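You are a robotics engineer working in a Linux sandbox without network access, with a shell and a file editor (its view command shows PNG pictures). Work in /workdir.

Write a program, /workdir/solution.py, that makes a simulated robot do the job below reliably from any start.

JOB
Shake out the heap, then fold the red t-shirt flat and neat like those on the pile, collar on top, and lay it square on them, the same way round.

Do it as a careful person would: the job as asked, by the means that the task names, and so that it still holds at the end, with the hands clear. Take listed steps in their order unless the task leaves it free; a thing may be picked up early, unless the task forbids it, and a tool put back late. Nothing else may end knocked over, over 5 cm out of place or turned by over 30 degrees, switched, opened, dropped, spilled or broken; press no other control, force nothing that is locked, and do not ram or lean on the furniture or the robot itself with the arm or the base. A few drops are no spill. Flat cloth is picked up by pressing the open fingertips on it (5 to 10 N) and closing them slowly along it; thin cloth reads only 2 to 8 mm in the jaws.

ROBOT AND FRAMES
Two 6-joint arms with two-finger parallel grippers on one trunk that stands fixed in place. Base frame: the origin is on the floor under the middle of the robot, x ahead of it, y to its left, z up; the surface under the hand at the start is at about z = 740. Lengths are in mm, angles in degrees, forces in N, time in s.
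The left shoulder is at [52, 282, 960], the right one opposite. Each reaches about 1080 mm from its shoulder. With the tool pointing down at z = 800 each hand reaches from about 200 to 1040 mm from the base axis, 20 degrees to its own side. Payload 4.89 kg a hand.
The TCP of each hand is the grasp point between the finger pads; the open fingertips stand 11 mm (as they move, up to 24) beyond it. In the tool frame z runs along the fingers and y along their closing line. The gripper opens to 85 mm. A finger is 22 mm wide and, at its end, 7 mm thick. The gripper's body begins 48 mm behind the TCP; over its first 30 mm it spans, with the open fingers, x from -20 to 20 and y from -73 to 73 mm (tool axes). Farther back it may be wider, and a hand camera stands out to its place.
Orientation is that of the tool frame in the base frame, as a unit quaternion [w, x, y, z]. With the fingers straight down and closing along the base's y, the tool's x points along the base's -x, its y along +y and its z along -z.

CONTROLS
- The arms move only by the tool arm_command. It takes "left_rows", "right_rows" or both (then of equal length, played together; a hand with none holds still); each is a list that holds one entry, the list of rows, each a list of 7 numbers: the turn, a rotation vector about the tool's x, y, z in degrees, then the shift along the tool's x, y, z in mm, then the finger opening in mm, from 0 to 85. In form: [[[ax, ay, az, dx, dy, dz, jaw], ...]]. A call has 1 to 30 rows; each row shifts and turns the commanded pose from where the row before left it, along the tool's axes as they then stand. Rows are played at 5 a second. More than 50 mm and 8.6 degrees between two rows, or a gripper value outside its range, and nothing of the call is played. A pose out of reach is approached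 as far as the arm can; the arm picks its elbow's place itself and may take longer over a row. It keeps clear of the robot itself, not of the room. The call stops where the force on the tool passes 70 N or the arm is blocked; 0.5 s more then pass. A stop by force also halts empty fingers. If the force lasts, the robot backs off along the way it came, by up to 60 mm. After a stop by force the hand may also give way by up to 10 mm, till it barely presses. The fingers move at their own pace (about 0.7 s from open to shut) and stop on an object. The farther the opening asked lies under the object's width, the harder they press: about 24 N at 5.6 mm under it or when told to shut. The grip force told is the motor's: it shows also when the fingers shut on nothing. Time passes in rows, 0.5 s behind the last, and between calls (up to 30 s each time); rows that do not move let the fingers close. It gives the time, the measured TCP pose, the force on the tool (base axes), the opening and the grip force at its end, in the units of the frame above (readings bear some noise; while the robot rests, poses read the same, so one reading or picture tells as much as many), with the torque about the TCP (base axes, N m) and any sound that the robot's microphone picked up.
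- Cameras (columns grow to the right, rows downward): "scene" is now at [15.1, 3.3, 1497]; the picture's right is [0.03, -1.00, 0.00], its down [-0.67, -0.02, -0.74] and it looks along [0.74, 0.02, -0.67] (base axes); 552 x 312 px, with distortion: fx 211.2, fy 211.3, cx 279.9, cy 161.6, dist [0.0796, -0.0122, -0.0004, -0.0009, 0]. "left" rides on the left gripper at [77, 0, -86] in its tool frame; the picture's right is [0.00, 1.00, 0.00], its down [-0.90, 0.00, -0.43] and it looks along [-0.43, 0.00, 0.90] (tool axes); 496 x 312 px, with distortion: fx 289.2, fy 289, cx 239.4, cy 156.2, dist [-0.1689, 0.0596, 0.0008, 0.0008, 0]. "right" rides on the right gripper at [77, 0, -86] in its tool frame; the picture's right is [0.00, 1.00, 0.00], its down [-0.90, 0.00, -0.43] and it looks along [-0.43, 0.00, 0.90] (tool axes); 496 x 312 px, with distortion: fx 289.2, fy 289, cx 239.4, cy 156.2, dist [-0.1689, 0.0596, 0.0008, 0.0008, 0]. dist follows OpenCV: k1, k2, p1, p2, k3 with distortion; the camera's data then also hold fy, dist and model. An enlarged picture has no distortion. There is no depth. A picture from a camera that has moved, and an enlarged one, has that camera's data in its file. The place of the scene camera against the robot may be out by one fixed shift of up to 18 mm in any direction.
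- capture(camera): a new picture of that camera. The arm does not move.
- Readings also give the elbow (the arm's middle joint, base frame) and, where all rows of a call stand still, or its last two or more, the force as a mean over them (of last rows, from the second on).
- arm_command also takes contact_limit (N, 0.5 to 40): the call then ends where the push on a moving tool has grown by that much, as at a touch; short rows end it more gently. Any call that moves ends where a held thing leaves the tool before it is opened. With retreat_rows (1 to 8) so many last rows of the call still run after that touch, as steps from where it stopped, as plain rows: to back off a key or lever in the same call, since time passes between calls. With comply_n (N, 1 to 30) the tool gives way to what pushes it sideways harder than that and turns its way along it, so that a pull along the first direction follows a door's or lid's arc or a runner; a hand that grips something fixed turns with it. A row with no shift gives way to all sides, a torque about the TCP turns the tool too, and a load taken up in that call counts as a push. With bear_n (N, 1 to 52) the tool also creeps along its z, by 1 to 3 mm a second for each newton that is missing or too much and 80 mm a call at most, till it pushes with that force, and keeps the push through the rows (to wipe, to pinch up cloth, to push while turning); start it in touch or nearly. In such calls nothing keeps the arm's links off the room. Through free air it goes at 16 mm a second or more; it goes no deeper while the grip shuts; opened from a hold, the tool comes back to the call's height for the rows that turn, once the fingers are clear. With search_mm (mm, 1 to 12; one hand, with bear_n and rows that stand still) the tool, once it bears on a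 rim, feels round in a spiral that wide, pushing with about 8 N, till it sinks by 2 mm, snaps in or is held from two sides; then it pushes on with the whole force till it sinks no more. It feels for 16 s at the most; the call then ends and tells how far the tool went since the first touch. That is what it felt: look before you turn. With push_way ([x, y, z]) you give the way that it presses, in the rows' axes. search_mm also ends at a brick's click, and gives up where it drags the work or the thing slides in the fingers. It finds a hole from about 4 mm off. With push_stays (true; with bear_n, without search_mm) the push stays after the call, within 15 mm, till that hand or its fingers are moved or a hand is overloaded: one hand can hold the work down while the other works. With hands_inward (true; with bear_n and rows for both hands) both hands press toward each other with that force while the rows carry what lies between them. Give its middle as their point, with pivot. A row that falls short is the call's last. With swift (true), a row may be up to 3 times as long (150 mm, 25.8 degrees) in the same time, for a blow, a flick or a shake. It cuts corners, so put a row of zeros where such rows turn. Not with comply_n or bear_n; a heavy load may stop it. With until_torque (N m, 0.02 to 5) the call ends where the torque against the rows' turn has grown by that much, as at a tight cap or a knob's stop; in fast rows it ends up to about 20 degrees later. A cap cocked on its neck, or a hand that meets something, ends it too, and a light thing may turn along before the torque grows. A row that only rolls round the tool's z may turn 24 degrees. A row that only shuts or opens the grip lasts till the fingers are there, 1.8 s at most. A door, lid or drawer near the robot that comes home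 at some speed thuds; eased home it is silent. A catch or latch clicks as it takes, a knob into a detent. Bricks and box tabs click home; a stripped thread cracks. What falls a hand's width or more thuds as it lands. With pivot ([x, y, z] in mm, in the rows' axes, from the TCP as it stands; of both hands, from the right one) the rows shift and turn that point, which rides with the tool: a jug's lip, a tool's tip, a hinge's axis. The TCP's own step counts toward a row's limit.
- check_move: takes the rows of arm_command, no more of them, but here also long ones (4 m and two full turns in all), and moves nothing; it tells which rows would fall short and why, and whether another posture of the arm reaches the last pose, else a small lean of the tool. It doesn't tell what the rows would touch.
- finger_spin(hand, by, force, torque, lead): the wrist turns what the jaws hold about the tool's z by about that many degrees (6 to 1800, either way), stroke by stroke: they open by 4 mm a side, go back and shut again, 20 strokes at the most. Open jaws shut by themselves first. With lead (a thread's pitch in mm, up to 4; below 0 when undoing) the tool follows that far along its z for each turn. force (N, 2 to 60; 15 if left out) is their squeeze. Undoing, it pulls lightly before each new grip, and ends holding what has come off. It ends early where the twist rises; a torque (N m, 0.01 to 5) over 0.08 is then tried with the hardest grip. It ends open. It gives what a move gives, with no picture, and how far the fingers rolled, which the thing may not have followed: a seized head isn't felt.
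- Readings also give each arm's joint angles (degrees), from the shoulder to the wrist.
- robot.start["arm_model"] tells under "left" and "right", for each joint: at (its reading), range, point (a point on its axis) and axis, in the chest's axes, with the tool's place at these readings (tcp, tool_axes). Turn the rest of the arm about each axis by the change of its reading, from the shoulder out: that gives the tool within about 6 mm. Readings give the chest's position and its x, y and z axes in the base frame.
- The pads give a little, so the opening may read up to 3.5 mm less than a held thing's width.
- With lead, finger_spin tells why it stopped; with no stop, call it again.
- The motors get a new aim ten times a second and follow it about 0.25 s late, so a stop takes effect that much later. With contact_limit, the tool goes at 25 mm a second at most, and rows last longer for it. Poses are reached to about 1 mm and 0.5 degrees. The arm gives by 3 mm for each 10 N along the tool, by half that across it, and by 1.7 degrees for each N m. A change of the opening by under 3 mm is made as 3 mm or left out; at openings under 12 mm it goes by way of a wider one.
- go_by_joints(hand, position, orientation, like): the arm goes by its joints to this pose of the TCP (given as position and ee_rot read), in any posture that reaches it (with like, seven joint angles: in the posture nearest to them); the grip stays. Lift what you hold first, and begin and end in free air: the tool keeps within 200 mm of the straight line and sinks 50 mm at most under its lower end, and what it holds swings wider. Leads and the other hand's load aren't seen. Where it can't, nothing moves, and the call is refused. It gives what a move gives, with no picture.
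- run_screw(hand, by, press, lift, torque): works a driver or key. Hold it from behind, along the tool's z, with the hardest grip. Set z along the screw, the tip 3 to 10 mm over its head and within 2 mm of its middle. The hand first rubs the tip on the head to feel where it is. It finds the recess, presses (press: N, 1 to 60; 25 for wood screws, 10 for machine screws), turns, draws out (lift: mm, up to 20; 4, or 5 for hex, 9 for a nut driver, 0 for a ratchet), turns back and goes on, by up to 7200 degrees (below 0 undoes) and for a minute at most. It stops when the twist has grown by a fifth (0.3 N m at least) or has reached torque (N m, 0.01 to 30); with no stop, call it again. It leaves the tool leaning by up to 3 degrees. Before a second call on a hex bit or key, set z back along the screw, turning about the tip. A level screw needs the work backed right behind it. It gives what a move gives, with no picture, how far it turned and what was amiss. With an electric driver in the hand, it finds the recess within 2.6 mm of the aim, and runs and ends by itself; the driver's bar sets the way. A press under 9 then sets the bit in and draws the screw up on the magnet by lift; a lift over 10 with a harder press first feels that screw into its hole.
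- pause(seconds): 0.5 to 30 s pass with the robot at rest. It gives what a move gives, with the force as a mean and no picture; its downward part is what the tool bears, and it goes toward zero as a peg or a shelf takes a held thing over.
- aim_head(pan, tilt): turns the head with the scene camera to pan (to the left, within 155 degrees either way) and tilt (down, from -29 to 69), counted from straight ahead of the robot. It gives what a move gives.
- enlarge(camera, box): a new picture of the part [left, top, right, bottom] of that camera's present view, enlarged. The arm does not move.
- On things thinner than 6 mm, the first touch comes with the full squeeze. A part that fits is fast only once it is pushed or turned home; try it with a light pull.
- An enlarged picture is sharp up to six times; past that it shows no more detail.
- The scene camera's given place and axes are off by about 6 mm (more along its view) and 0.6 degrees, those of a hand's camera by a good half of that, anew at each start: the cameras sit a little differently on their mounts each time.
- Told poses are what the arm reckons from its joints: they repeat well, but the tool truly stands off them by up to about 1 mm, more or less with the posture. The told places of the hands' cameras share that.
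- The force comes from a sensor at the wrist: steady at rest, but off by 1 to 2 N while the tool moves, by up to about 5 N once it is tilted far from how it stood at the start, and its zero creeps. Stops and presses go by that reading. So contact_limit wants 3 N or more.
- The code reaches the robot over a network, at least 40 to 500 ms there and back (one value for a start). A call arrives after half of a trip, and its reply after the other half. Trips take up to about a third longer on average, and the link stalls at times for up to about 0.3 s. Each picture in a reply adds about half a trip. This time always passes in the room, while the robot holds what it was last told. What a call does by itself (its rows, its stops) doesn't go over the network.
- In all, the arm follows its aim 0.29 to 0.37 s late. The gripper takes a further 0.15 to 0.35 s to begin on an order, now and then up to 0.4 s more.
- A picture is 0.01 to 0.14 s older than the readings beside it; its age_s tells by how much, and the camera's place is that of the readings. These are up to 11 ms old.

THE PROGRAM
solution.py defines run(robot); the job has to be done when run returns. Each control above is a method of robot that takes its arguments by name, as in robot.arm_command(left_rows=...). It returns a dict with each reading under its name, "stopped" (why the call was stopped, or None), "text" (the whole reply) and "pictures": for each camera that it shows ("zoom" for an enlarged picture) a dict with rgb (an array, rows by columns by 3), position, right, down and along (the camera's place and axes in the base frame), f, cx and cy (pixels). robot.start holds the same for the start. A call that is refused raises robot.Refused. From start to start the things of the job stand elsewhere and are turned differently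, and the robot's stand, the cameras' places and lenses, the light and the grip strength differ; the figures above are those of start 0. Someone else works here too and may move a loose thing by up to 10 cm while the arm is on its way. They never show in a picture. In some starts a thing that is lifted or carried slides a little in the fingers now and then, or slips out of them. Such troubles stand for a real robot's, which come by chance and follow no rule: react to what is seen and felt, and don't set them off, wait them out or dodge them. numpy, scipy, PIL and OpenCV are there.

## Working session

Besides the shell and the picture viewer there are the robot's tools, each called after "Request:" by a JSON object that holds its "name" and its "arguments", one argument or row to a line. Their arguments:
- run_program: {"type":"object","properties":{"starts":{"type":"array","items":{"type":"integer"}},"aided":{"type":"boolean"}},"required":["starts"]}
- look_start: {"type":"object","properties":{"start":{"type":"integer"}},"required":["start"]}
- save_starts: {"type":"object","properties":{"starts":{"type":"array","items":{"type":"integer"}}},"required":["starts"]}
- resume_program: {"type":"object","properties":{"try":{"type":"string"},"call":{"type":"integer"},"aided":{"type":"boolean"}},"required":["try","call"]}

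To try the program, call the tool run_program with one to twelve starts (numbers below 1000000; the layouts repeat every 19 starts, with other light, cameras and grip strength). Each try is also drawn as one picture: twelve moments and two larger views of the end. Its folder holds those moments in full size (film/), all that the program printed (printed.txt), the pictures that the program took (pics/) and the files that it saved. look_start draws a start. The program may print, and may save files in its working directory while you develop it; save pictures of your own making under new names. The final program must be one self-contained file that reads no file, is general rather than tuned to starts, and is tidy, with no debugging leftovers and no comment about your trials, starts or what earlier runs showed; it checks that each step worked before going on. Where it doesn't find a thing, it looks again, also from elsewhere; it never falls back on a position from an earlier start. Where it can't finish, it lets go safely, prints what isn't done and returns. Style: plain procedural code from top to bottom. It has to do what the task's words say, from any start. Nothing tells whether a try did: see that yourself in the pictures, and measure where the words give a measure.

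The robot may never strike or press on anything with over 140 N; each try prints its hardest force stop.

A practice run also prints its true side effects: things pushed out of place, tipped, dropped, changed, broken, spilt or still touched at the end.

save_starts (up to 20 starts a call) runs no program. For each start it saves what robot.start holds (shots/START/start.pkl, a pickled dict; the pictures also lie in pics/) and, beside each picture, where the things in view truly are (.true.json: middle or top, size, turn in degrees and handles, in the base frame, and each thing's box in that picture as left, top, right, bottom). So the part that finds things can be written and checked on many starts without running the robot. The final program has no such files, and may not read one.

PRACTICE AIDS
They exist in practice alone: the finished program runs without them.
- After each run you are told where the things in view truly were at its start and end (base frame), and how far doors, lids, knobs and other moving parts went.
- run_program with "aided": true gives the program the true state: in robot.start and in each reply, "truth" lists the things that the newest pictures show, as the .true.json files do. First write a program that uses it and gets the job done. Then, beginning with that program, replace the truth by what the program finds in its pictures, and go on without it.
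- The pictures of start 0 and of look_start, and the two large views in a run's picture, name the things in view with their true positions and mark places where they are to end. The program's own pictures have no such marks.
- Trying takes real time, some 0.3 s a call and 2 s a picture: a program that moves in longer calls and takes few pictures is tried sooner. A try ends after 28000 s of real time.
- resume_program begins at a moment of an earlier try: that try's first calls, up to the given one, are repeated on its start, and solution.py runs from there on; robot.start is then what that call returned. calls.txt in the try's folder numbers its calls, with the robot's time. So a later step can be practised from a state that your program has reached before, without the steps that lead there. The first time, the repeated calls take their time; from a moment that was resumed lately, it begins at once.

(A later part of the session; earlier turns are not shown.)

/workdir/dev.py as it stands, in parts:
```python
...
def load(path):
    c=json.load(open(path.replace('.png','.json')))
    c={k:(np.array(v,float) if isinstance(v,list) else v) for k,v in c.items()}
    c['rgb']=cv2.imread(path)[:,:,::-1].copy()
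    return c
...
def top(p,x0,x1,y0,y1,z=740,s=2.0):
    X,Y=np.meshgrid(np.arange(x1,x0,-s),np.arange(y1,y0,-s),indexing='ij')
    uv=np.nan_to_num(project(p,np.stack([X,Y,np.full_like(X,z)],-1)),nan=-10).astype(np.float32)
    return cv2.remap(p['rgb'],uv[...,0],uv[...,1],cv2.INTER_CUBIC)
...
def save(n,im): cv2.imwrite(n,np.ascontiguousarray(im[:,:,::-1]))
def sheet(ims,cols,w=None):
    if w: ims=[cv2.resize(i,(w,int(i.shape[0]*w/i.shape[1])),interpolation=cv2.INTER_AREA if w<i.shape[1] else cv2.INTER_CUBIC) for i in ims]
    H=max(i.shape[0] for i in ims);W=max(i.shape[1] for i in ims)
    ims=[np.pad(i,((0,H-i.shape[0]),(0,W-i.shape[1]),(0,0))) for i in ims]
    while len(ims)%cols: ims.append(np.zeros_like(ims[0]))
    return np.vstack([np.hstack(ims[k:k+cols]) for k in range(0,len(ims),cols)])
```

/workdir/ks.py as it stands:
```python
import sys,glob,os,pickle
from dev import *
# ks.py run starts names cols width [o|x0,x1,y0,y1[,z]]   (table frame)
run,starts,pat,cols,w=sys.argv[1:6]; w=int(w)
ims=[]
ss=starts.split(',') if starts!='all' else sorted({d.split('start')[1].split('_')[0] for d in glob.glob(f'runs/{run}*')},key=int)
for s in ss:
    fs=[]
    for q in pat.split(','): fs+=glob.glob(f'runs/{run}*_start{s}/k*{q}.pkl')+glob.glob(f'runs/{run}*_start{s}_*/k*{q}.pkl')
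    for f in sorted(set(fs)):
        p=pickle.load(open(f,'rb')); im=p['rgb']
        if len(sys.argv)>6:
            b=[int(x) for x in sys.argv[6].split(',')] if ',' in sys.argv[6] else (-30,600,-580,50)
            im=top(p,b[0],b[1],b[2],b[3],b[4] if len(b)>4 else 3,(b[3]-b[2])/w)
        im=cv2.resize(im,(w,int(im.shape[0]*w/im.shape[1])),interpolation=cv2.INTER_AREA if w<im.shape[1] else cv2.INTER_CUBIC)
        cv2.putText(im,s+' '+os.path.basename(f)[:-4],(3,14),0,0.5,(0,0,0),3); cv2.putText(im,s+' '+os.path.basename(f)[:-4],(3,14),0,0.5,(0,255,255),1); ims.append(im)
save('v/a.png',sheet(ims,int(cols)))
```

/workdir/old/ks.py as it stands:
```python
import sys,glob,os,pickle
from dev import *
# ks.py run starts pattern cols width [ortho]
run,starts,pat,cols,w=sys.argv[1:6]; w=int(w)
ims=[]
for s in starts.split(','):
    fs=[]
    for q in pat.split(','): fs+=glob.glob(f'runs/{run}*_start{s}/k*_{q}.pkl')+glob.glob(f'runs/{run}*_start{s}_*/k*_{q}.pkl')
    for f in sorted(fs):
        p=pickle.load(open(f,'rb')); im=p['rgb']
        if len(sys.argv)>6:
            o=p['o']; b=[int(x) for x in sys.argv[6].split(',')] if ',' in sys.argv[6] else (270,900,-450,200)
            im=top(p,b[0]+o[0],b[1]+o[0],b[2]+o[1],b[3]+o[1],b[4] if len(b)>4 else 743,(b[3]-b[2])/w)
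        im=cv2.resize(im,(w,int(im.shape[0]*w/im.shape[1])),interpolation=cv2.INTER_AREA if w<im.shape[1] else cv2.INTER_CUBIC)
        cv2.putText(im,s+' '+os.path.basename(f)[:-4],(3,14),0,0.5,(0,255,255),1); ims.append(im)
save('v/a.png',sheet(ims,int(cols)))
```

Request:
{"name": "run_program", "arguments": {
  "starts": [0,1,2,3,4,5,6,7,8,9,10,11],
  "aided": true
}}

```text
start 0: the program ran to its end; ended at 188 s after 97 calls; force stops 0; side effects: none; picture: runs/010_start0/film.png
truly, at the start (base frame, mm): red t-shirt middle [818.0, 15.0, 772.0], its own corners (two of the hem, then the upper outer ends) [[806.0, 93.0, 741.0], [821.0, 22.0, 741.0], [725.0, -44.0, 741.0], [885.0, 75.0, 741.0]], the middle of its top edge [804.0, -71.0, 745.0], 20% lying open; door middle [814.0, 599.0, 999.0], turned to 0.0 degrees (shut 0.0, open 100.0); light switch rocker middle [884.0, -50.0, 1193.0], turned to 7.0 degrees (shut -7.0, open 7.0)
truly, at the end (base frame, mm): red t-shirt middle [635.0, -518.0, 810.0], its own corners (two of the hem, then the upper outer ends) [[694.0, -409.0, 798.0], [730.0, -563.0, 791.0], [593.0, -476.0, 807.0], [698.0, -532.0, 823.0]], the middle of its top edge [769.0, -495.0, 792.0], 26% lying open; folded blue t-shirt middle [647.0, -519.0, 779.0], turned -71.0 degrees; folded yellow t-shirt middle [656.0, -510.0, 758.0], turned -73.0 degrees; white laundry board middle [650.0, -513.0, 744.0], turned -72.0 degrees
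truly, parts that move: door turns from 0 (shut) to 100 (open) degrees: 0 at the start, 0 to 0 on the way, 0 at the end; light switch rocker turns from -7 (shut) to 7 (open) degrees: 7 at the start, 7 to 7 on the way, 7 at the end

start 1: the program ran to its end; ended at 214 s after 112 calls; force stops 0; side effects: none; picture: runs/010_start1/film.png
truly, at the start (base frame, mm): red t-shirt middle [793.0, -241.0, 772.0], its own corners (two of the hem, then the upper outer ends) [[798.0, -162.0, 741.0], [797.0, -235.0, 741.0], [689.0, -278.0, 741.0], [876.0, -196.0, 741.0]], the middle of its top edge [760.0, -322.0, 745.0], 20% lying open; door middle [864.0, 349.0, 999.0], turned to 0.0 degrees (shut 0.0, open 100.0); light switch rocker middle [934.0, -300.0, 1193.0], turned to 7.0 degrees (shut -7.0, open 7.0)
truly, at the end (base frame, mm): red t-shirt middle [502.0, -810.0, 805.0], its own corners (two of the hem, then the upper outer ends) [[562.0, -736.0, 803.0], [615.0, -799.0, 796.0], [486.0, -770.0, 806.0], [552.0, -856.0, 806.0]], the middle of its top edge [585.0, -747.0, 795.0], 26% lying open; folded blue t-shirt middle [536.0, -792.0, 779.0], turned -62.0 degrees; folded yellow t-shirt middle [542.0, -788.0, 758.0], turned -65.0 degrees; white laundry board middle [538.0, -786.0, 744.0], turned -64.0 degrees
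truly, parts that move: door turns from 0 (shut) to 100 (open) degrees: 0 at the start, 0 to 0 on the way, 0 at the end; light switch rocker turns from -7 (shut) to 7 (open) degrees: 7 at the start, 7 to 7 on the way, 7 at the end

start 2: the program ran to its end; ended at 153 s after 77 calls; force stops 0; side effects: none; picture: runs/010_start2/film.png
truly, at the start (base frame, mm): red t-shirt middle [774.0, 45.0, 772.0], its own corners (two of the hem, then the upper outer ends) [[771.0, 123.0, 741.0], [780.0, 51.0, 741.0], [678.0, -6.0, 741.0], [842.0, 95.0, 741.0]], the middle of its top edge [754.0, -41.0, 745.0], 19% lying open; door middle [764.0, 649.0, 999.0], turned to 0.0 degrees (shut 0.0, open 100.0); light switch rocker middle [834.0, 0.0, 1193.0], turned to 7.0 degrees (shut -7.0, open 7.0)
truly, at the end (base frame, mm): red t-shirt middle [502.0, -5.0, 749.0], its own corners (two of the hem, then the upper outer ends) [[416.0, -192.0, 761.0], [351.0, -53.0, 756.0], [522.0, 196.0, 742.0], [580.0, 44.0, 767.0]], the middle of its top edge [699.0, 28.0, 742.0], 60% lying open; light switch rocker middle [834.0, 0.0, 1193.0], turned to 7.0 degrees (shut -7.0, open 7.0)
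truly, parts that move: door turns from 0 (shut) to 100 (open) degrees: 0 at the start, 0 to 0 on the way, 0 at the end; light switch rocker turns from -7 (shut) to 7 (open) degrees: 7 at the start, 7 to 7 on the way, 7 at the end

start 3: the program ran to its end; ended at 165 s after 74 calls; force stops 0; side effects: child tee is still touched; picture: runs/010_start3/film.png
truly, at the start (base frame, mm): red t-shirt middle [822.0, -139.0, 772.0], its own corners (two of the hem, then the upper outer ends) [[833.0, -60.0, 741.0], [828.0, -133.0, 741.0], [718.0, -170.0, 741.0], [890.0, -103.0, 746.0]], the middle of its top edge [786.0, -218.0, 745.0], 19% lying open; door middle [814.0, 450.0, 999.0], turned to 0.0 degrees (shut 0.0, open 100.0); light switch rocker middle [884.0, -200.0, 1193.0], turned to 7.0 degrees (shut -7.0, open 7.0)
truly, at the end (base frame, mm): red t-shirt middle [554.0, -224.0, 749.0], its own corners (two of the hem, then the upper outer ends) [[449.0, -410.0, 756.0], [391.0, -241.0, 781.0], [609.0, -29.0, 749.0], [616.0, -217.0, 756.0]], the middle of its top edge [749.0, -197.0, 743.0], 59% lying open; light switch rocker middle [884.0, -200.0, 1193.0], turned to 7.0 degrees (shut -7.0, open 7.0)
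truly, parts that move: door turns from 0 (shut) to 100 (open) degrees: 0 at the start, 0 to 0 on the way, 0 at the end; light switch rocker turns from -7 (shut) to 7 (open) degrees: 7 at the start, 7 to 7 on the way, 7 at the end

start 4: the program crashed; ended at 119 s after 71 calls; force stops 0; side effects: none; picture: runs/010_start4/film.png
truly, at the start (base frame, mm): red t-shirt middle [827.0, -165.0, 773.0], its own corners (two of the hem, then the upper outer ends) [[828.0, -86.0, 741.0], [833.0, -159.0, 741.0], [728.0, -210.0, 741.0], [894.0, -118.0, 747.0]], the middle of its top edge [801.0, -249.0, 745.0], 19% lying open; door middle [814.0, 449.0, 999.0], turned to 0.0 degrees (shut 0.0, open 100.0); light switch rocker middle [884.0, -200.0, 1193.0], turned to 7.0 degrees (shut -7.0, open 7.0)
truly, at the end (base frame, mm): red t-shirt middle [546.0, -219.0, 749.0], its own corners (two of the hem, then the upper outer ends) [[368.0, -301.0, 751.0], [369.0, -265.0, 752.0], [629.0, -124.0, 761.0], [646.0, -163.0, 764.0]], the middle of its top edge [739.0, -180.0, 742.0], 53% lying open; light switch rocker middle [884.0, -200.0, 1193.0], turned to 7.0 degrees (shut -7.0, open 7.0); white laundry board middle [479.0, -660.0, 744.0], turned -106.0 degrees
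truly, parts that move: door turns from 0 (shut) to 100 (open) degrees: 0 at the start, 0 to 0 on the way, 0 at the end; light switch rocker turns from -7 (shut) to 7 (open) degrees: 7 at the start, 7 to 7 on the way, 7 at the end
Traceback (most recent call last):
  File "solution.py", line 763, in run
    picture, shirt, collar, heading = fold_sides(picture, shirt, pile["width"])
                                      ~~~~~~~~~~^^^^^^^^^^^^^^^^^^^^^^^^^^^^^^^
  File "solution.py", line 706, in fold_sides
    pinch(picture, spots)
    ~~~~~^^^^^^^^^^^^^^^^
  File "solution.py", line 489, in pinch
    check_hold(spots)
    ~~~~~~~~~~^^^^^^^
  File "solution.py", line 495, in check_hold
    raise Setback("the %s hand holds no cloth" % hand)
<run_path>.Setback: the left hand holds no cloth

During handling of the above exception, another exception occurred:

Traceback (most recent call last):
  File "solution.py", line 772, in run
    recover()
    ~~~~~~~^^
  File "solution.py", line 512, in recover
    move({hand: dict(jaw=85, by=[0, 0, 12])}, {hand: dict(by=[0, 25 * SIDE[hand], 90 * (pose_of(hand)[2] < 150)])})
    ~~~~^^^^^^^^^^^^^^^^^^^^^^^^^^^^^^^^^^^^^^^^^^^^^^^^^^^^^^^^^^^^^^^^^^^^^^^^^^^^^^^^^^^^^^^^^^^^^^^^^^^^^^^^^^^
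  File "solution.py", line 234, in move
    raise Setback("the arm was stopped: %s" % reading["stopped"])
<run_path>.Setback: the arm was stopped: stopped in row 1 (left hand): the arm was blocked (arm near the other arm); the commanded pose is now the measured one

start 5: the program ran to its end; ended at 221 s after 111 calls; force stops 0; side effects: none; picture: runs/010_start5/film.png
truly, at the start (base frame, mm): red t-shirt middle [750.0, -167.0, 771.0], its own corners (two of the hem, then the upper outer ends) [[776.0, -96.0, 733.0], [755.0, -163.0, 741.0], [639.0, -177.0, 741.0], [839.0, -145.0, 742.0]], the middle of its top edge [697.0, -237.0, 745.0], 20% lying open; door middle [764.0, 350.0, 999.0], turned to 0.0 degrees (shut 0.0, open 100.0); light switch rocker middle [834.0, -300.0, 1193.0], turned to 7.0 degrees (shut -7.0, open 7.0)
truly, at the end (base frame, mm): red t-shirt middle [529.0, -790.0, 807.0], its own corners (two of the hem, then the upper outer ends) [[592.0, -725.0, 805.0], [592.0, -855.0, 801.0], [518.0, -765.0, 807.0], [647.0, -735.0, 766.0]], the middle of its top edge [603.0, -755.0, 791.0], 27% lying open; folded blue t-shirt middle [524.0, -785.0, 779.0], turned -85.0 degrees; folded yellow t-shirt middle [536.0, -777.0, 758.0], turned -88.0 degrees; white laundry board middle [528.0, -780.0, 744.0], turned -86.0 degrees
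truly, parts that move: door turns from 0 (shut) to 100 (open) degrees: 0 at the start, 0 to 0 on the way, 0 at the end; light switch rocker turns from -7 (shut) to 7 (open) degrees: 7 at the start, 7 to 7 on the way, 7 at the end

start 6: the program ran to its end; ended at 137 s after 75 calls; force stops 0; side effects: none; picture: runs/010_start6/film.png
truly, at the start (base frame, mm): red t-shirt middle [783.0, -314.0, 772.0], its own corners (two of the hem, then the upper outer ends) [[755.0, -240.0, 741.0], [784.0, -307.0, 741.0], [703.0, -390.0, 741.0], [840.0, -239.0, 741.0]], the middle of its top edge [786.0, -401.0, 745.0], 20% lying open; light switch rocker middle [884.0, -350.0, 1193.0], turned to 7.0 degrees (shut -7.0, open 7.0); door middle [814.0, 299.0, 999.0], turned to 0.0 degrees (shut 0.0, open 100.0)
truly, at the end (base frame, mm): red t-shirt middle [494.0, -228.0, 722.0], its own corners (two of the hem, then the upper outer ends) [[402.0, -129.0, 615.0], [518.0, -155.0, 553.0], [658.0, -178.0, 749.0], [331.0, -348.0, 746.0]], the middle of its top edge [578.0, -383.0, 750.0], 48% lying open; folded yellow t-shirt middle [606.0, -758.0, 758.0], turned -75.0 degrees; folded blue t-shirt middle [597.0, -769.0, 779.0], turned -73.0 degrees; white laundry board middle [601.0, -763.0, 744.0], turned -74.0 degrees
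truly, parts that move: light switch rocker turns from -7 (shut) to 7 (open) degrees: 7 at the start, 7 to 7 on the way, 7 at the end; door turns from 0 (shut) to 100 (open) degrees: 0 at the start, 0 to 0 on the way, 0 at the end

start 7: the program ran to its end; ended at 287 s after 141 calls; force stops 0; side effects: none; picture: runs/010_start7/film.png
truly, at the start (base frame, mm): red t-shirt middle [756.0, -71.0, 772.0], its own corners (two of the hem, then the upper outer ends) [[762.0, 8.0, 741.0], [760.0, -65.0, 741.0], [651.0, -106.0, 741.0], [836.0, -27.0, 741.0]], the middle of its top edge [722.0, -151.0, 745.0], 20% lying open; door middle [764.0, 549.0, 999.0], turned to 0.0 degrees (shut 0.0, open 100.0); light switch rocker middle [834.0, -100.0, 1193.0], turned to 7.0 degrees (shut -7.0, open 7.0)
truly, at the end (base frame, mm): red t-shirt middle [514.0, -569.0, 808.0], its own corners (two of the hem, then the upper outer ends) [[600.0, -465.0, 795.0], [588.0, -584.0, 797.0], [497.0, -557.0, 814.0], [544.0, -582.0, 810.0]], the middle of its top edge [616.0, -512.0, 829.0], 24% lying open; folded blue t-shirt middle [540.0, -563.0, 779.0], turned -70.0 degrees; folded yellow t-shirt middle [548.0, -554.0, 758.0], turned -72.0 degrees; white laundry board middle [543.0, -557.0, 744.0], turned -71.0 degrees
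truly, parts that move: door turns from 0 (shut) to 100 (open) degrees: 0 at the start, 0 to 0 on the way, 0 at the end; light switch rocker turns from -7 (shut) to 7 (open) degrees: 7 at the start, 7 to 7 on the way, 7 at the end

start 8: the program ran to its end; ended at 209 s after 113 calls; force stops 0; side effects: none; picture: runs/010_start8/film.png
truly, at the start (base frame, mm): red t-shirt middle [785.0, -129.0, 772.0], its own corners (two of the hem, then the upper outer ends) [[803.0, -52.0, 741.0], [790.0, -124.0, 741.0], [676.0, -149.0, 741.0], [874.0, -99.0, 741.0]], the middle of its top edge [740.0, -204.0, 745.0], 20% lying open; light switch rocker middle [884.0, -150.0, 1193.0], turned to 7.0 degrees (shut -7.0, open 7.0); door middle [814.0, 499.0, 999.0], turned to 0.0 degrees (shut 0.0, open 100.0)
truly, at the end (base frame, mm): red t-shirt middle [509.0, -576.0, 808.0], its own corners (two of the hem, then the upper outer ends) [[629.0, -570.0, 791.0], [612.0, -638.0, 795.0], [504.0, -530.0, 809.0], [471.0, -623.0, 809.0]], the middle of its top edge [600.0, -624.0, 827.0], 23% lying open; folded blue t-shirt middle [535.0, -579.0, 779.0], turned -114.0 degrees; folded yellow t-shirt middle [545.0, -574.0, 758.0], turned -117.0 degrees; white laundry board middle [543.0, -577.0, 744.0], turned -115.0 degrees
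truly, parts that move: light switch rocker turns from -7 (shut) to 7 (open) degrees: 7 at the start, 7 to 7 on the way, 7 at the end; door turns from 0 (shut) to 100 (open) degrees: 0 at the start, 0 to 0 on the way, 0 at the end

start 9: the program ran to its end; ended at 242 s after 113 calls; force stops 0; side effects: none; picture: runs/010_start9/film.png
truly, at the start (base frame, mm): red t-shirt middle [712.0, 34.0, 772.0], its own corners (two of the hem, then the upper outer ends) [[703.0, 112.0, 741.0], [716.0, 40.0, 741.0], [617.0, -22.0, 741.0], [784.0, 93.0, 741.0]], the middle of its top edge [695.0, -51.0, 745.0], 20% lying open; door middle [714.0, 649.0, 999.0], turned to 0.0 degrees (shut 0.0, open 100.0); light switch rocker middle [784.0, 0.0, 1193.0], turned to 7.0 degrees (shut -7.0, open 7.0)
truly, at the end (base frame, mm): red t-shirt middle [401.0, -499.0, 807.0], its own corners (two of the hem, then the upper outer ends) [[492.0, -436.0, 791.0], [527.0, -495.0, 806.0], [352.0, -474.0, 802.0], [432.0, -503.0, 802.0]], the middle of its top edge [508.0, -468.0, 808.0], 23% lying open; folded blue t-shirt middle [431.0, -494.0, 779.0], turned -76.0 degrees; folded yellow t-shirt middle [441.0, -481.0, 758.0], turned -79.0 degrees; white laundry board middle [440.0, -487.0, 744.0], turned -78.0 degrees; door middle [714.0, 649.0, 999.0], turned to 0.0 degrees (shut 0.0, open 100.0)
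truly, parts that move: door turns from 0 (shut) to 100 (open) degrees: 0 at the start, 0 to 0 on the way, 0 at the end; light switch rocker turns from -7 (shut) to 7 (open) degrees: 7 at the start, 7 to 7 on the way, 7 at the end

start 10: the program ran to its end; ended at 116 s after 62 calls; force stops 0; side effects: none; picture: runs/010_start10/film.png
truly, at the start (base frame, mm): red t-shirt middle [706.0, -274.0, 772.0], its own corners (two of the hem, then the upper outer ends) [[734.0, -200.0, 741.0], [712.0, -270.0, 741.0], [596.0, -279.0, 741.0], [799.0, -255.0, 741.0]], the middle of its top edge [652.0, -342.0, 745.0], 21% lying open; door middle [764.0, 350.0, 999.0], turned to 0.0 degrees (shut 0.0, open 100.0); light switch rocker middle [834.0, -300.0, 1193.0], turned to 7.0 degrees (shut -7.0, open 7.0)
truly, at the end (base frame, mm): red t-shirt middle [531.0, -310.0, 747.0], its own corners (two of the hem, then the upper outer ends) [[330.0, -434.0, 744.0], [356.0, -357.0, 753.0], [596.0, -173.0, 754.0], [617.0, -238.0, 749.0]], the middle of its top edge [734.0, -286.0, 742.0], 55% lying open; folded yellow t-shirt middle [491.0, -776.0, 758.0], turned -93.0 degrees; white laundry board middle [486.0, -773.0, 744.0], turned -92.0 degrees; folded blue t-shirt middle [481.0, -778.0, 779.0], turned -91.0 degrees
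truly, parts that move: door turns from 0 (shut) to 100 (open) degrees: 0 at the start, 0 to 0 on the way, 0 at the end; light switch rocker turns from -7 (shut) to 7 (open) degrees: 7 at the start, 7 to 7 on the way, 7 at the end

start 11: the program ran to its end; ended at 154 s after 80 calls; force stops 0; side effects: none; picture: runs/010_start11/film.png
truly, at the start (base frame, mm): red t-shirt middle [776.0, -237.0, 772.0], its own corners (two of the hem, then the upper outer ends) [[745.0, -164.0, 741.0], [777.0, -230.0, 741.0], [699.0, -317.0, 741.0], [830.0, -160.0, 741.0]], the middle of its top edge [782.0, -324.0, 745.0], 21% lying open; door middle [864.0, 350.0, 999.0], turned to 0.0 degrees (shut 0.0, open 100.0)
truly, at the end (base frame, mm): red t-shirt middle [608.0, -318.0, 747.0], its own corners (two of the hem, then the upper outer ends) [[402.0, -436.0, 747.0], [391.0, -340.0, 773.0], [640.0, -122.0, 747.0], [692.0, -255.0, 759.0]], the middle of its top edge [814.0, -291.0, 742.0], 63% lying open; light switch rocker middle [934.0, -300.0, 1193.0], turned to 7.0 degrees (shut -7.0, open 7.0)
truly, parts that move: door turns from 0 (shut) to 100 (open) degrees: 0 at the start, 0 to 0 on the way, 0 at the end; light switch rocker turns from -7 (shut) to 7 (open) degrees: 7 at the start, 7 to 7 on the way, 7 at the end
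```

```bash
cd /workdir; for s in 0 1 2 3 4 5 6 7 8 9 10 11; do echo "== $s"; grep -E "SETB|GAVE|!!|stopped|tight|last " runs/010_start$s/log.txt | sed 's/np.float64//g; s/array//g' | cut -c1-130; done; python ks.py 010 0,1,2,3,4,5 over 6 300 o
```

```text
== 0
[9.7] last None area 31564 long 245.0 hem None
[33.6] last None area 53948 long 430.0 hem None
[49.5] stopped: stopped in row 8 (left hand): the force on the tool changed by as much as was asked; the commanded pose now lies o
[62.3] last tips area 95936 long 486.0 hem {'heading': -6, 'corners': [([ 347.3, -130.2]), ([ 317.2, -444.7])], 'length': (305.117
[94.4] last hem area 137016 long 505.0 hem {'heading': -171, 'corners': [([  69.6, -415.5]), ([  26. , -102.8])], 'length': (446.8
[114.5]   !! right hand out of reach, approached as far as the arm can: row 2 (row 2: the arm would meet the other arm; short by 1
== 1
[11.2] last None area 30996 long 240.0 hem None
[32.8] last None area 51380 long 455.0 hem None
[58.0] last tips area 83620 long 471.0 hem None
[75.4] stopped: stopped in row 6 (left hand): the force on the tool changed by as much as was asked; the commanded pose now lies o
[87.9] last tips area 99988 long 475.0 hem {'heading': 9, 'corners': [([322.6, -56.4]), ([ 373.4, -369.8])], 'length': (327.531991
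[105.5] stopped: stopped in row 9 (right hand): the force on the tool changed by as much as was asked; the commanded pose now lies
[117.3]   !! left hand out of reach, approached as far as the arm can: row 3 (row 3: the arm would meet the other arm; short by 11
[120.4] last hem area 143920 long 516.0 hem {'heading': -171, 'corners': [([  63.5, -420.4]), ([   9.4, -108.8])], 'length': (440.
[137.7]   !! right hand out of reach, approached as far as the arm can: row 11 (row 11: the arm would meet the other arm; short by
[139.9]   !! left hand out of reach, approached as far as the arm can: row 5 (row 5: the arm would meet the other arm; short by 23
== 2
[10.2] last None area 30496 long 242.0 hem None
[34.6] last None area 53220 long 445.0 hem None
[65.4] last tips area 90516 long 478.0 hem None
[80.5] stopped: stopped in row 7 (right hand): the force on the tool changed by as much as was asked; the commanded pose now lies 
[94.0] last tips area 106872 long 505.0 hem {'heading': 0, 'corners': [([372., -78.]), ([ 374., -396.])], 'length': (328.0), 'widt
[113.6] stopped: stopped in row 4 (left hand): the force on the tool changed by as much as was asked; the commanded pose now lies 
[128.8] last hem area 131920 long 489.0 hem {'heading': -168, 'corners': [([  89.1, -413.3]), ([  26.5, -106.1])], 'length': (411.
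[147.2]   !! left hand out of reach, approached as far as the arm can: row 13 (row 13: the arm would meet the other arm; short by 
[147.2]   !! right hand out of reach, approached as far as the arm can: row 13 (row 13: the arm would meet the other arm; short by
[148.8] stopped: stopped in row 2 (left hand): the arm was blocked (arm near the other arm); the commanded pose is now the measure
[148.8]   !! left hand out of reach, approached as far as the arm can: row 2 (row 2: the arm would meet the other arm; short by 18
[148.8]   !! right hand out of reach, approached as far as the arm can: row 2 (row 2: the arm would meet the other arm; short by 1
[148.8] GAVE UP the arm was stopped: stopped in row 2 (left hand): the arm was blocked (arm near the other arm); the commanded pos
[150.4]   !! left hand out of reach, approached as far as the arm can: row 1 (row 1: the arm would meet the other arm; short by 6.
== 3
[10.0] last None area 30140 long 242.0 hem None
[36.7] last None area 50596 long 439.0 hem None
[56.1] stopped: stopped in row 8 (right hand): the force on the tool changed by as much as was asked; the commanded pose now lies 
[70.5] last tips area 89756 long 479.0 hem None
[91.7] stopped: stopped in row 7 (right hand): the force on the tool changed by as much as was asked; the commanded pose now lies 
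[105.8] last tips area 105020 long 509.0 hem {'heading': 0, 'corners': [([ 380., -100.]), ([ 378., -414.])], 'length': (326.0), 'w
[127.3] stopped: stopped in row 4 (left hand): the force on the tool changed by as much as was asked; the commanded pose now lies 
[142.8] last hem area 130432 long 486.0 hem {'heading': -171, 'corners': [([  76.7, -419.4]), ([  32.7, -110.2])], 'length': (412.
[161.8]   !! right hand out of reach, approached as far as the arm can: row 11 (row 11: the arm would meet the other arm; short by
[163.7]   !! left hand out of reach, approached as far as the arm can: row 2 (row 2: the arm would meet the other arm; short by 24
[163.7]   !! right hand out of reach, approached as far as the arm can: row 2 (row 2: the arm would meet the other arm; short by 1
[164.7] stopped: stopped in row 1 (left hand): the arm was blocked (arm near the other arm); the commanded pose is now the measure
[164.7]   !! left hand out of reach, approached as far as the arm can: row 1 (row 1: the arm would meet the other arm; short by 38
[164.7]   !! right hand out of reach, approached as far as the arm can: row 1 (row 1: the arm would meet the other arm; short by 5
[164.7] GAVE UP the arm was stopped: stopped in row 1 (left hand): the arm was blocked (arm near the other arm); the commanded pos
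== 4
[9.8] last None area 29836 long 240.0 hem None
[32.1] last None area 57280 long 442.0 hem None
[44.9] stopped: stopped in row 6 (right hand): the force on the tool changed by as much as was asked; the commanded pose now lies 
[57.9] last tips area 88628 long 493.0 hem {'heading': -15, 'corners': [([ 333.7, -184.6]), ([ 251.8, -487.1])], 'length': (318.71
[92.1] last hem area 126032 long 478.0 hem {'heading': -171, 'corners': [([  72.8, -416.3]), ([  16.5, -117. ])], 'length': (422.2
[110.5]   !! right hand out of reach, approached as far as the arm can: row 1 (row 1: the arm would meet the other arm; short by 1
[112.4]   !! left hand out of reach, approached as far as the arm can: row 1 (row 1: the arm would meet the other arm; short by 45
[112.4]   !! right hand out of reach, approached as far as the arm can: row 1 (row 1: the arm would meet the other arm; short by 6
[114.3]   !! left hand out of reach, approached as far as the arm can: row 1 (row 1: the arm would meet the other arm; short by 41
[114.3]   !! right hand out of reach, approached as far as the arm can: row 1 (row 1: the arm would meet the other arm; short by 2
[117.7] GAVE UP the left hand holds no cloth
[118.8] stopped: stopped in row 1 (left hand): the arm was blocked (arm near the other arm); the commanded pose is now the measure
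== 5
[9.4] last None area 30224 long 251.0 hem None
[33.2] last None area 66836 long 432.0 hem None
[63.8] last tips area 85636 long 469.0 hem None
[81.3] stopped: stopped in row 6 (left hand): the force on the tool changed by as much as was asked; the commanded pose now lies o
[93.3] last tips area 101320 long 499.0 hem {'heading': 0, 'corners': [([358., -94.]), ([ 370., -406.])], 'length': (312.0), 'widt
[108.5] stopped: stopped in row 5 (left hand): the force on the tool changed by as much as was asked; the commanded pose now lies 
[117.8]   !! left hand out of reach, approached as far as the arm can: row 28 (row 28: the arm would meet the other arm; short by 
[120.5]   !! left hand out of reach, approached as far as the arm can: row 2 (row 2: the arm would meet the other arm; short by 25
[122.8] last hem area 125704 long 492.0 hem {'heading': -171, 'corners': [([ 111.4, -398.2]), ([ 70.4, -96.5])], 'length': (435.44
== 6
[12.7] last None area 33164 long 241.0 hem None
[38.5] last None area 45216 long 479.0 hem None
[64.0] last tips area 93904 long 483.0 hem None
[81.6] stopped: stopped in row 6 (left hand): the force on the tool changed by as much as was asked; the commanded pose now lies o
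[94.2] last tips area 103888 long 502.0 hem {'heading': 3, 'corners': [([362.9, -74. ]), ([ 381.2, -390.2])], 'length': (328.90272
[108.1] stopped: stopped in row 9 (left hand): the force on the tool changed by as much as was asked; the commanded pose now lies 
[117.4]   !! left hand out of reach, approached as far as the arm can: row 26 (row 26: the arm would meet the other arm; short by 
[119.2]   !! left hand out of reach, approached as far as the arm can: row 2 (row 2: the arm would meet the other arm; short by 26
[121.8] last hem area 68840 long 397.0 hem {'heading': 81, 'corners': [([79.3, 11.9]), ([362.3, -12.8])], 'length': (264.988699620
[133.8] GAVE UP the left hand holds no cloth
== 7
[8.7] last None area 31680 long 245.0 hem None
[32.8] last None area 56488 long 429.0 hem None
[48.3] stopped: stopped in row 9 (right hand): the force on the tool changed by as much as was asked; the commanded pose now lies 
[62.5] last tips area 86036 long 469.0 hem None
[82.9] stopped: stopped in row 7 (right hand): the force on the tool changed by as much as was asked; the commanded pose now lies 
[98.4] last tips area 94600 long 481.0 hem None
[131.0] last tips area 74656 long 456.0 hem None
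[146.4] stopped: stopped in row 9 (left hand): the force on the tool changed by as much as was asked; the commanded pose now lies 
[159.8] last tips area 102068 long 499.0 hem {'heading': -3, 'corners': [([ 345.3, -103.1]), ([ 336.2, -422.4])], 'length': (321.6
[195.0] last hem area 140552 long 512.0 hem {'heading': -171, 'corners': [([  63.1, -432.3]), ([  13.4, -116.8])], 'length': (434.
[212.8]   !! right hand out of reach, approached as far as the arm can: row 1 (row 1: the arm would meet the other arm; short by 2
[214.8]   !! right hand out of reach, approached as far as the arm can: row 1 (row 1: the arm would meet the other arm; short by 6
== 8
[9.2] last None area 32276 long 249.0 hem None
[32.0] last None area 54864 long 467.0 hem None
[62.2] last tips area 86612 long 471.0 hem None
[79.5] stopped: stopped in row 6 (left hand): the force on the tool changed by as much as was asked; the commanded pose now lies o
[92.0] last tips area 101416 long 491.0 hem {'heading': 6, 'corners': [([336.6, -63.3]), ([ 365.6, -386.2])], 'length': (325.11585
[104.9] stopped: stopped in row 4 (left hand): the force on the tool changed by as much as was asked; the commanded pose now lies 
[120.2] last hem area 134516 long 505.0 hem {'heading': -168, 'corners': [([  74.5, -423. ]), ([  17.5, -114.9])], 'length': (417.
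[135.6]   !! right hand out of reach, approached as far as the arm can: row 11 (row 11: the arm would meet the other arm; short by
[137.8]   !! left hand out of reach, approached as far as the arm can: row 4 (row 4: the arm would meet the other arm; short by 11
== 9
[10.8] last None area 32056 long 244.0 hem None
[36.6] last None area 53256 long 455.0 hem None
[53.9] stopped: stopped in row 9 (left hand): the force on the tool changed by as much as was asked; the commanded pose now lies o
[68.2] last tips area 82208 long 463.0 hem None
[88.8] stopped: stopped in row 9 (right hand): the force on the tool changed by as much as was asked; the commanded pose now lies 
[102.2] last tips area 99920 long 487.0 hem {'heading': 3, 'corners': [([338.2, -66.5]), ([ 361.4, -384.9])], 'length': (316.26566
[121.5] stopped: stopped in row 4 (left hand): the force on the tool changed by as much as was asked; the commanded pose now lies 
[138.3] last hem area 131900 long 491.0 hem {'heading': -168, 'corners': [([  72.1, -418.9]), ([  17.7, -107.9])], 'length': (407.
[156.9]   !! right hand out of reach, approached as far as the arm can: row 14 (row 14: the arm would meet the other arm; short by
[158.7]   !! left hand out of reach, approached as far as the arm can: row 2 (row 2: the arm would meet the other arm; short by 26
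== 10
[10.2] last None area 30676 long 241.0 hem None
[32.6] last None area 47312 long 436.0 hem None
[46.8] stopped: stopped in row 7 (right hand): the force on the tool changed by as much as was asked; the commanded pose now lies 
[59.9] last tips area 96408 long 475.0 hem {'heading': 0, 'corners': [([356., -92.]), ([ 356., -410.])], 'length': (306.0), 'width
[91.5]   !! left hand out of reach, approached as far as the arm can: row 29 (row 29: the arm would meet the other arm; short by 2
[94.3]   !! left hand out of reach, approached as far as the arm can: row 2 (row 2: the arm would meet the other arm; short by 13.
[96.6] last hem area 135248 long 491.0 hem {'heading': -171, 'corners': [([ 103.3, -411.6]), ([  64.6, -101.7])], 'length': (424.0
[115.3]   !! left hand out of reach, approached as far as the arm can: row 2 (row 2: the arm would meet the other arm; short by 3.
[116.3] stopped: stopped in row 2 (left hand): the arm was blocked (arm near the other arm); the commanded pose is now the measure
[116.3]   !! left hand out of reach, approached as far as the arm can: row 2 (row 2: the arm would meet the other arm; short by 37
[116.3]   !! right hand out of reach, approached as far as the arm can: row 2 (row 2: the arm would meet the other arm; short by 5
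[116.3] GAVE UP the arm was stopped: stopped in row 2 (left hand): the arm was blocked (arm near the other arm); the commanded pos
== 11
[11.0] last None area 31596 long 236.0 hem None
[35.0] last None area 48820 long 469.0 hem None
[65.5] last tips area 85888 long 461.0 hem None
[83.7] stopped: stopped in row 7 (left hand): the force on the tool changed by as much as was asked; the commanded pose now lies o
[96.5] last tips area 98856 long 480.0 hem {'heading': 9, 'corners': [([320.8, -50.1]), ([ 370., -363.])], 'length': (322.69777007
[116.0] stopped: stopped in row 9 (right hand): the force on the tool changed by as much as was asked; the commanded pose now lies
[130.7] last hem area 137716 long 501.0 hem {'heading': -168, 'corners': [([  72.6, -431.8]), ([   9.9, -125.1])], 'length': (436.
[147.9]   !! left hand out of reach, approached as far as the arm can: row 12 (row 12: the arm would meet the other arm; short by 
[147.9]   !! right hand out of reach, approached as far as the arm can: row 12 (row 12: the arm would meet the other arm; short by
[151.7]   !! right hand out of reach, approached as far as the arm can: row 1 (row 1: the arm would meet the other arm; short by 1
[153.8]   !! right hand out of reach, approached as far as the arm can: row 1 (row 1: the arm would meet the other arm; short by 4
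[153.8] GAVE UP the shirt has moved
```

```bash
cd /workdir; cat > last.py <<'E'
import sys,glob,os,pickle
from dev import *
# last.py run name index cols width [box]: one picture per start
run,name,idx,cols,w=sys.argv[1:6]; w=int(w); ims=[]
b=[int(x) for x in sys.argv[6].split(',')] if len(sys.argv)>6 else None
for d in sorted(glob.glob(f'runs/{run}*'),key=lambda d:int(d.split('start')[1].split('_')[0])):
    fs=sorted(glob.glob(f'{d}/k*_{name}.pkl'),key=lambda f:int(os.path.basename(f)[1:].split('_')[0]))
    for i in map(int,idx.split(',')):
        if not -len(fs)<=i<len(fs): continue
        p=pickle.load(open(fs[i],'rb')); im=p['rgb']
        if b: im=top(p,b[0],b[1],b[2],b[3],b[4] if len(b)>4 else 3,(b[3]-b[2])/w)
        im=cv2.resize(im,(w,int(im.shape[0]*w/im.shape[1])),interpolation=cv2.INTER_AREA if w<im.shape[1] else cv2.INTER_CUBIC)
        t=d.split('start')[1]+' '+os.path.basename(fs[i])[:-4]
        cv2.putText(im,t,(3,14),0,0.5,(0,0,0),3); cv2.putText(im,t,(3,14),0,0.5,(0,255,255),1); ims.append(im)
save(os.environ.get('O','v/a.png'),sheet(ims,int(cols)))
E
python last.py 010 over -1 4 400 -30,540,-500,40; O=v/b.png python last.py 010 end -1 3 520
```

```text
(no output)
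```

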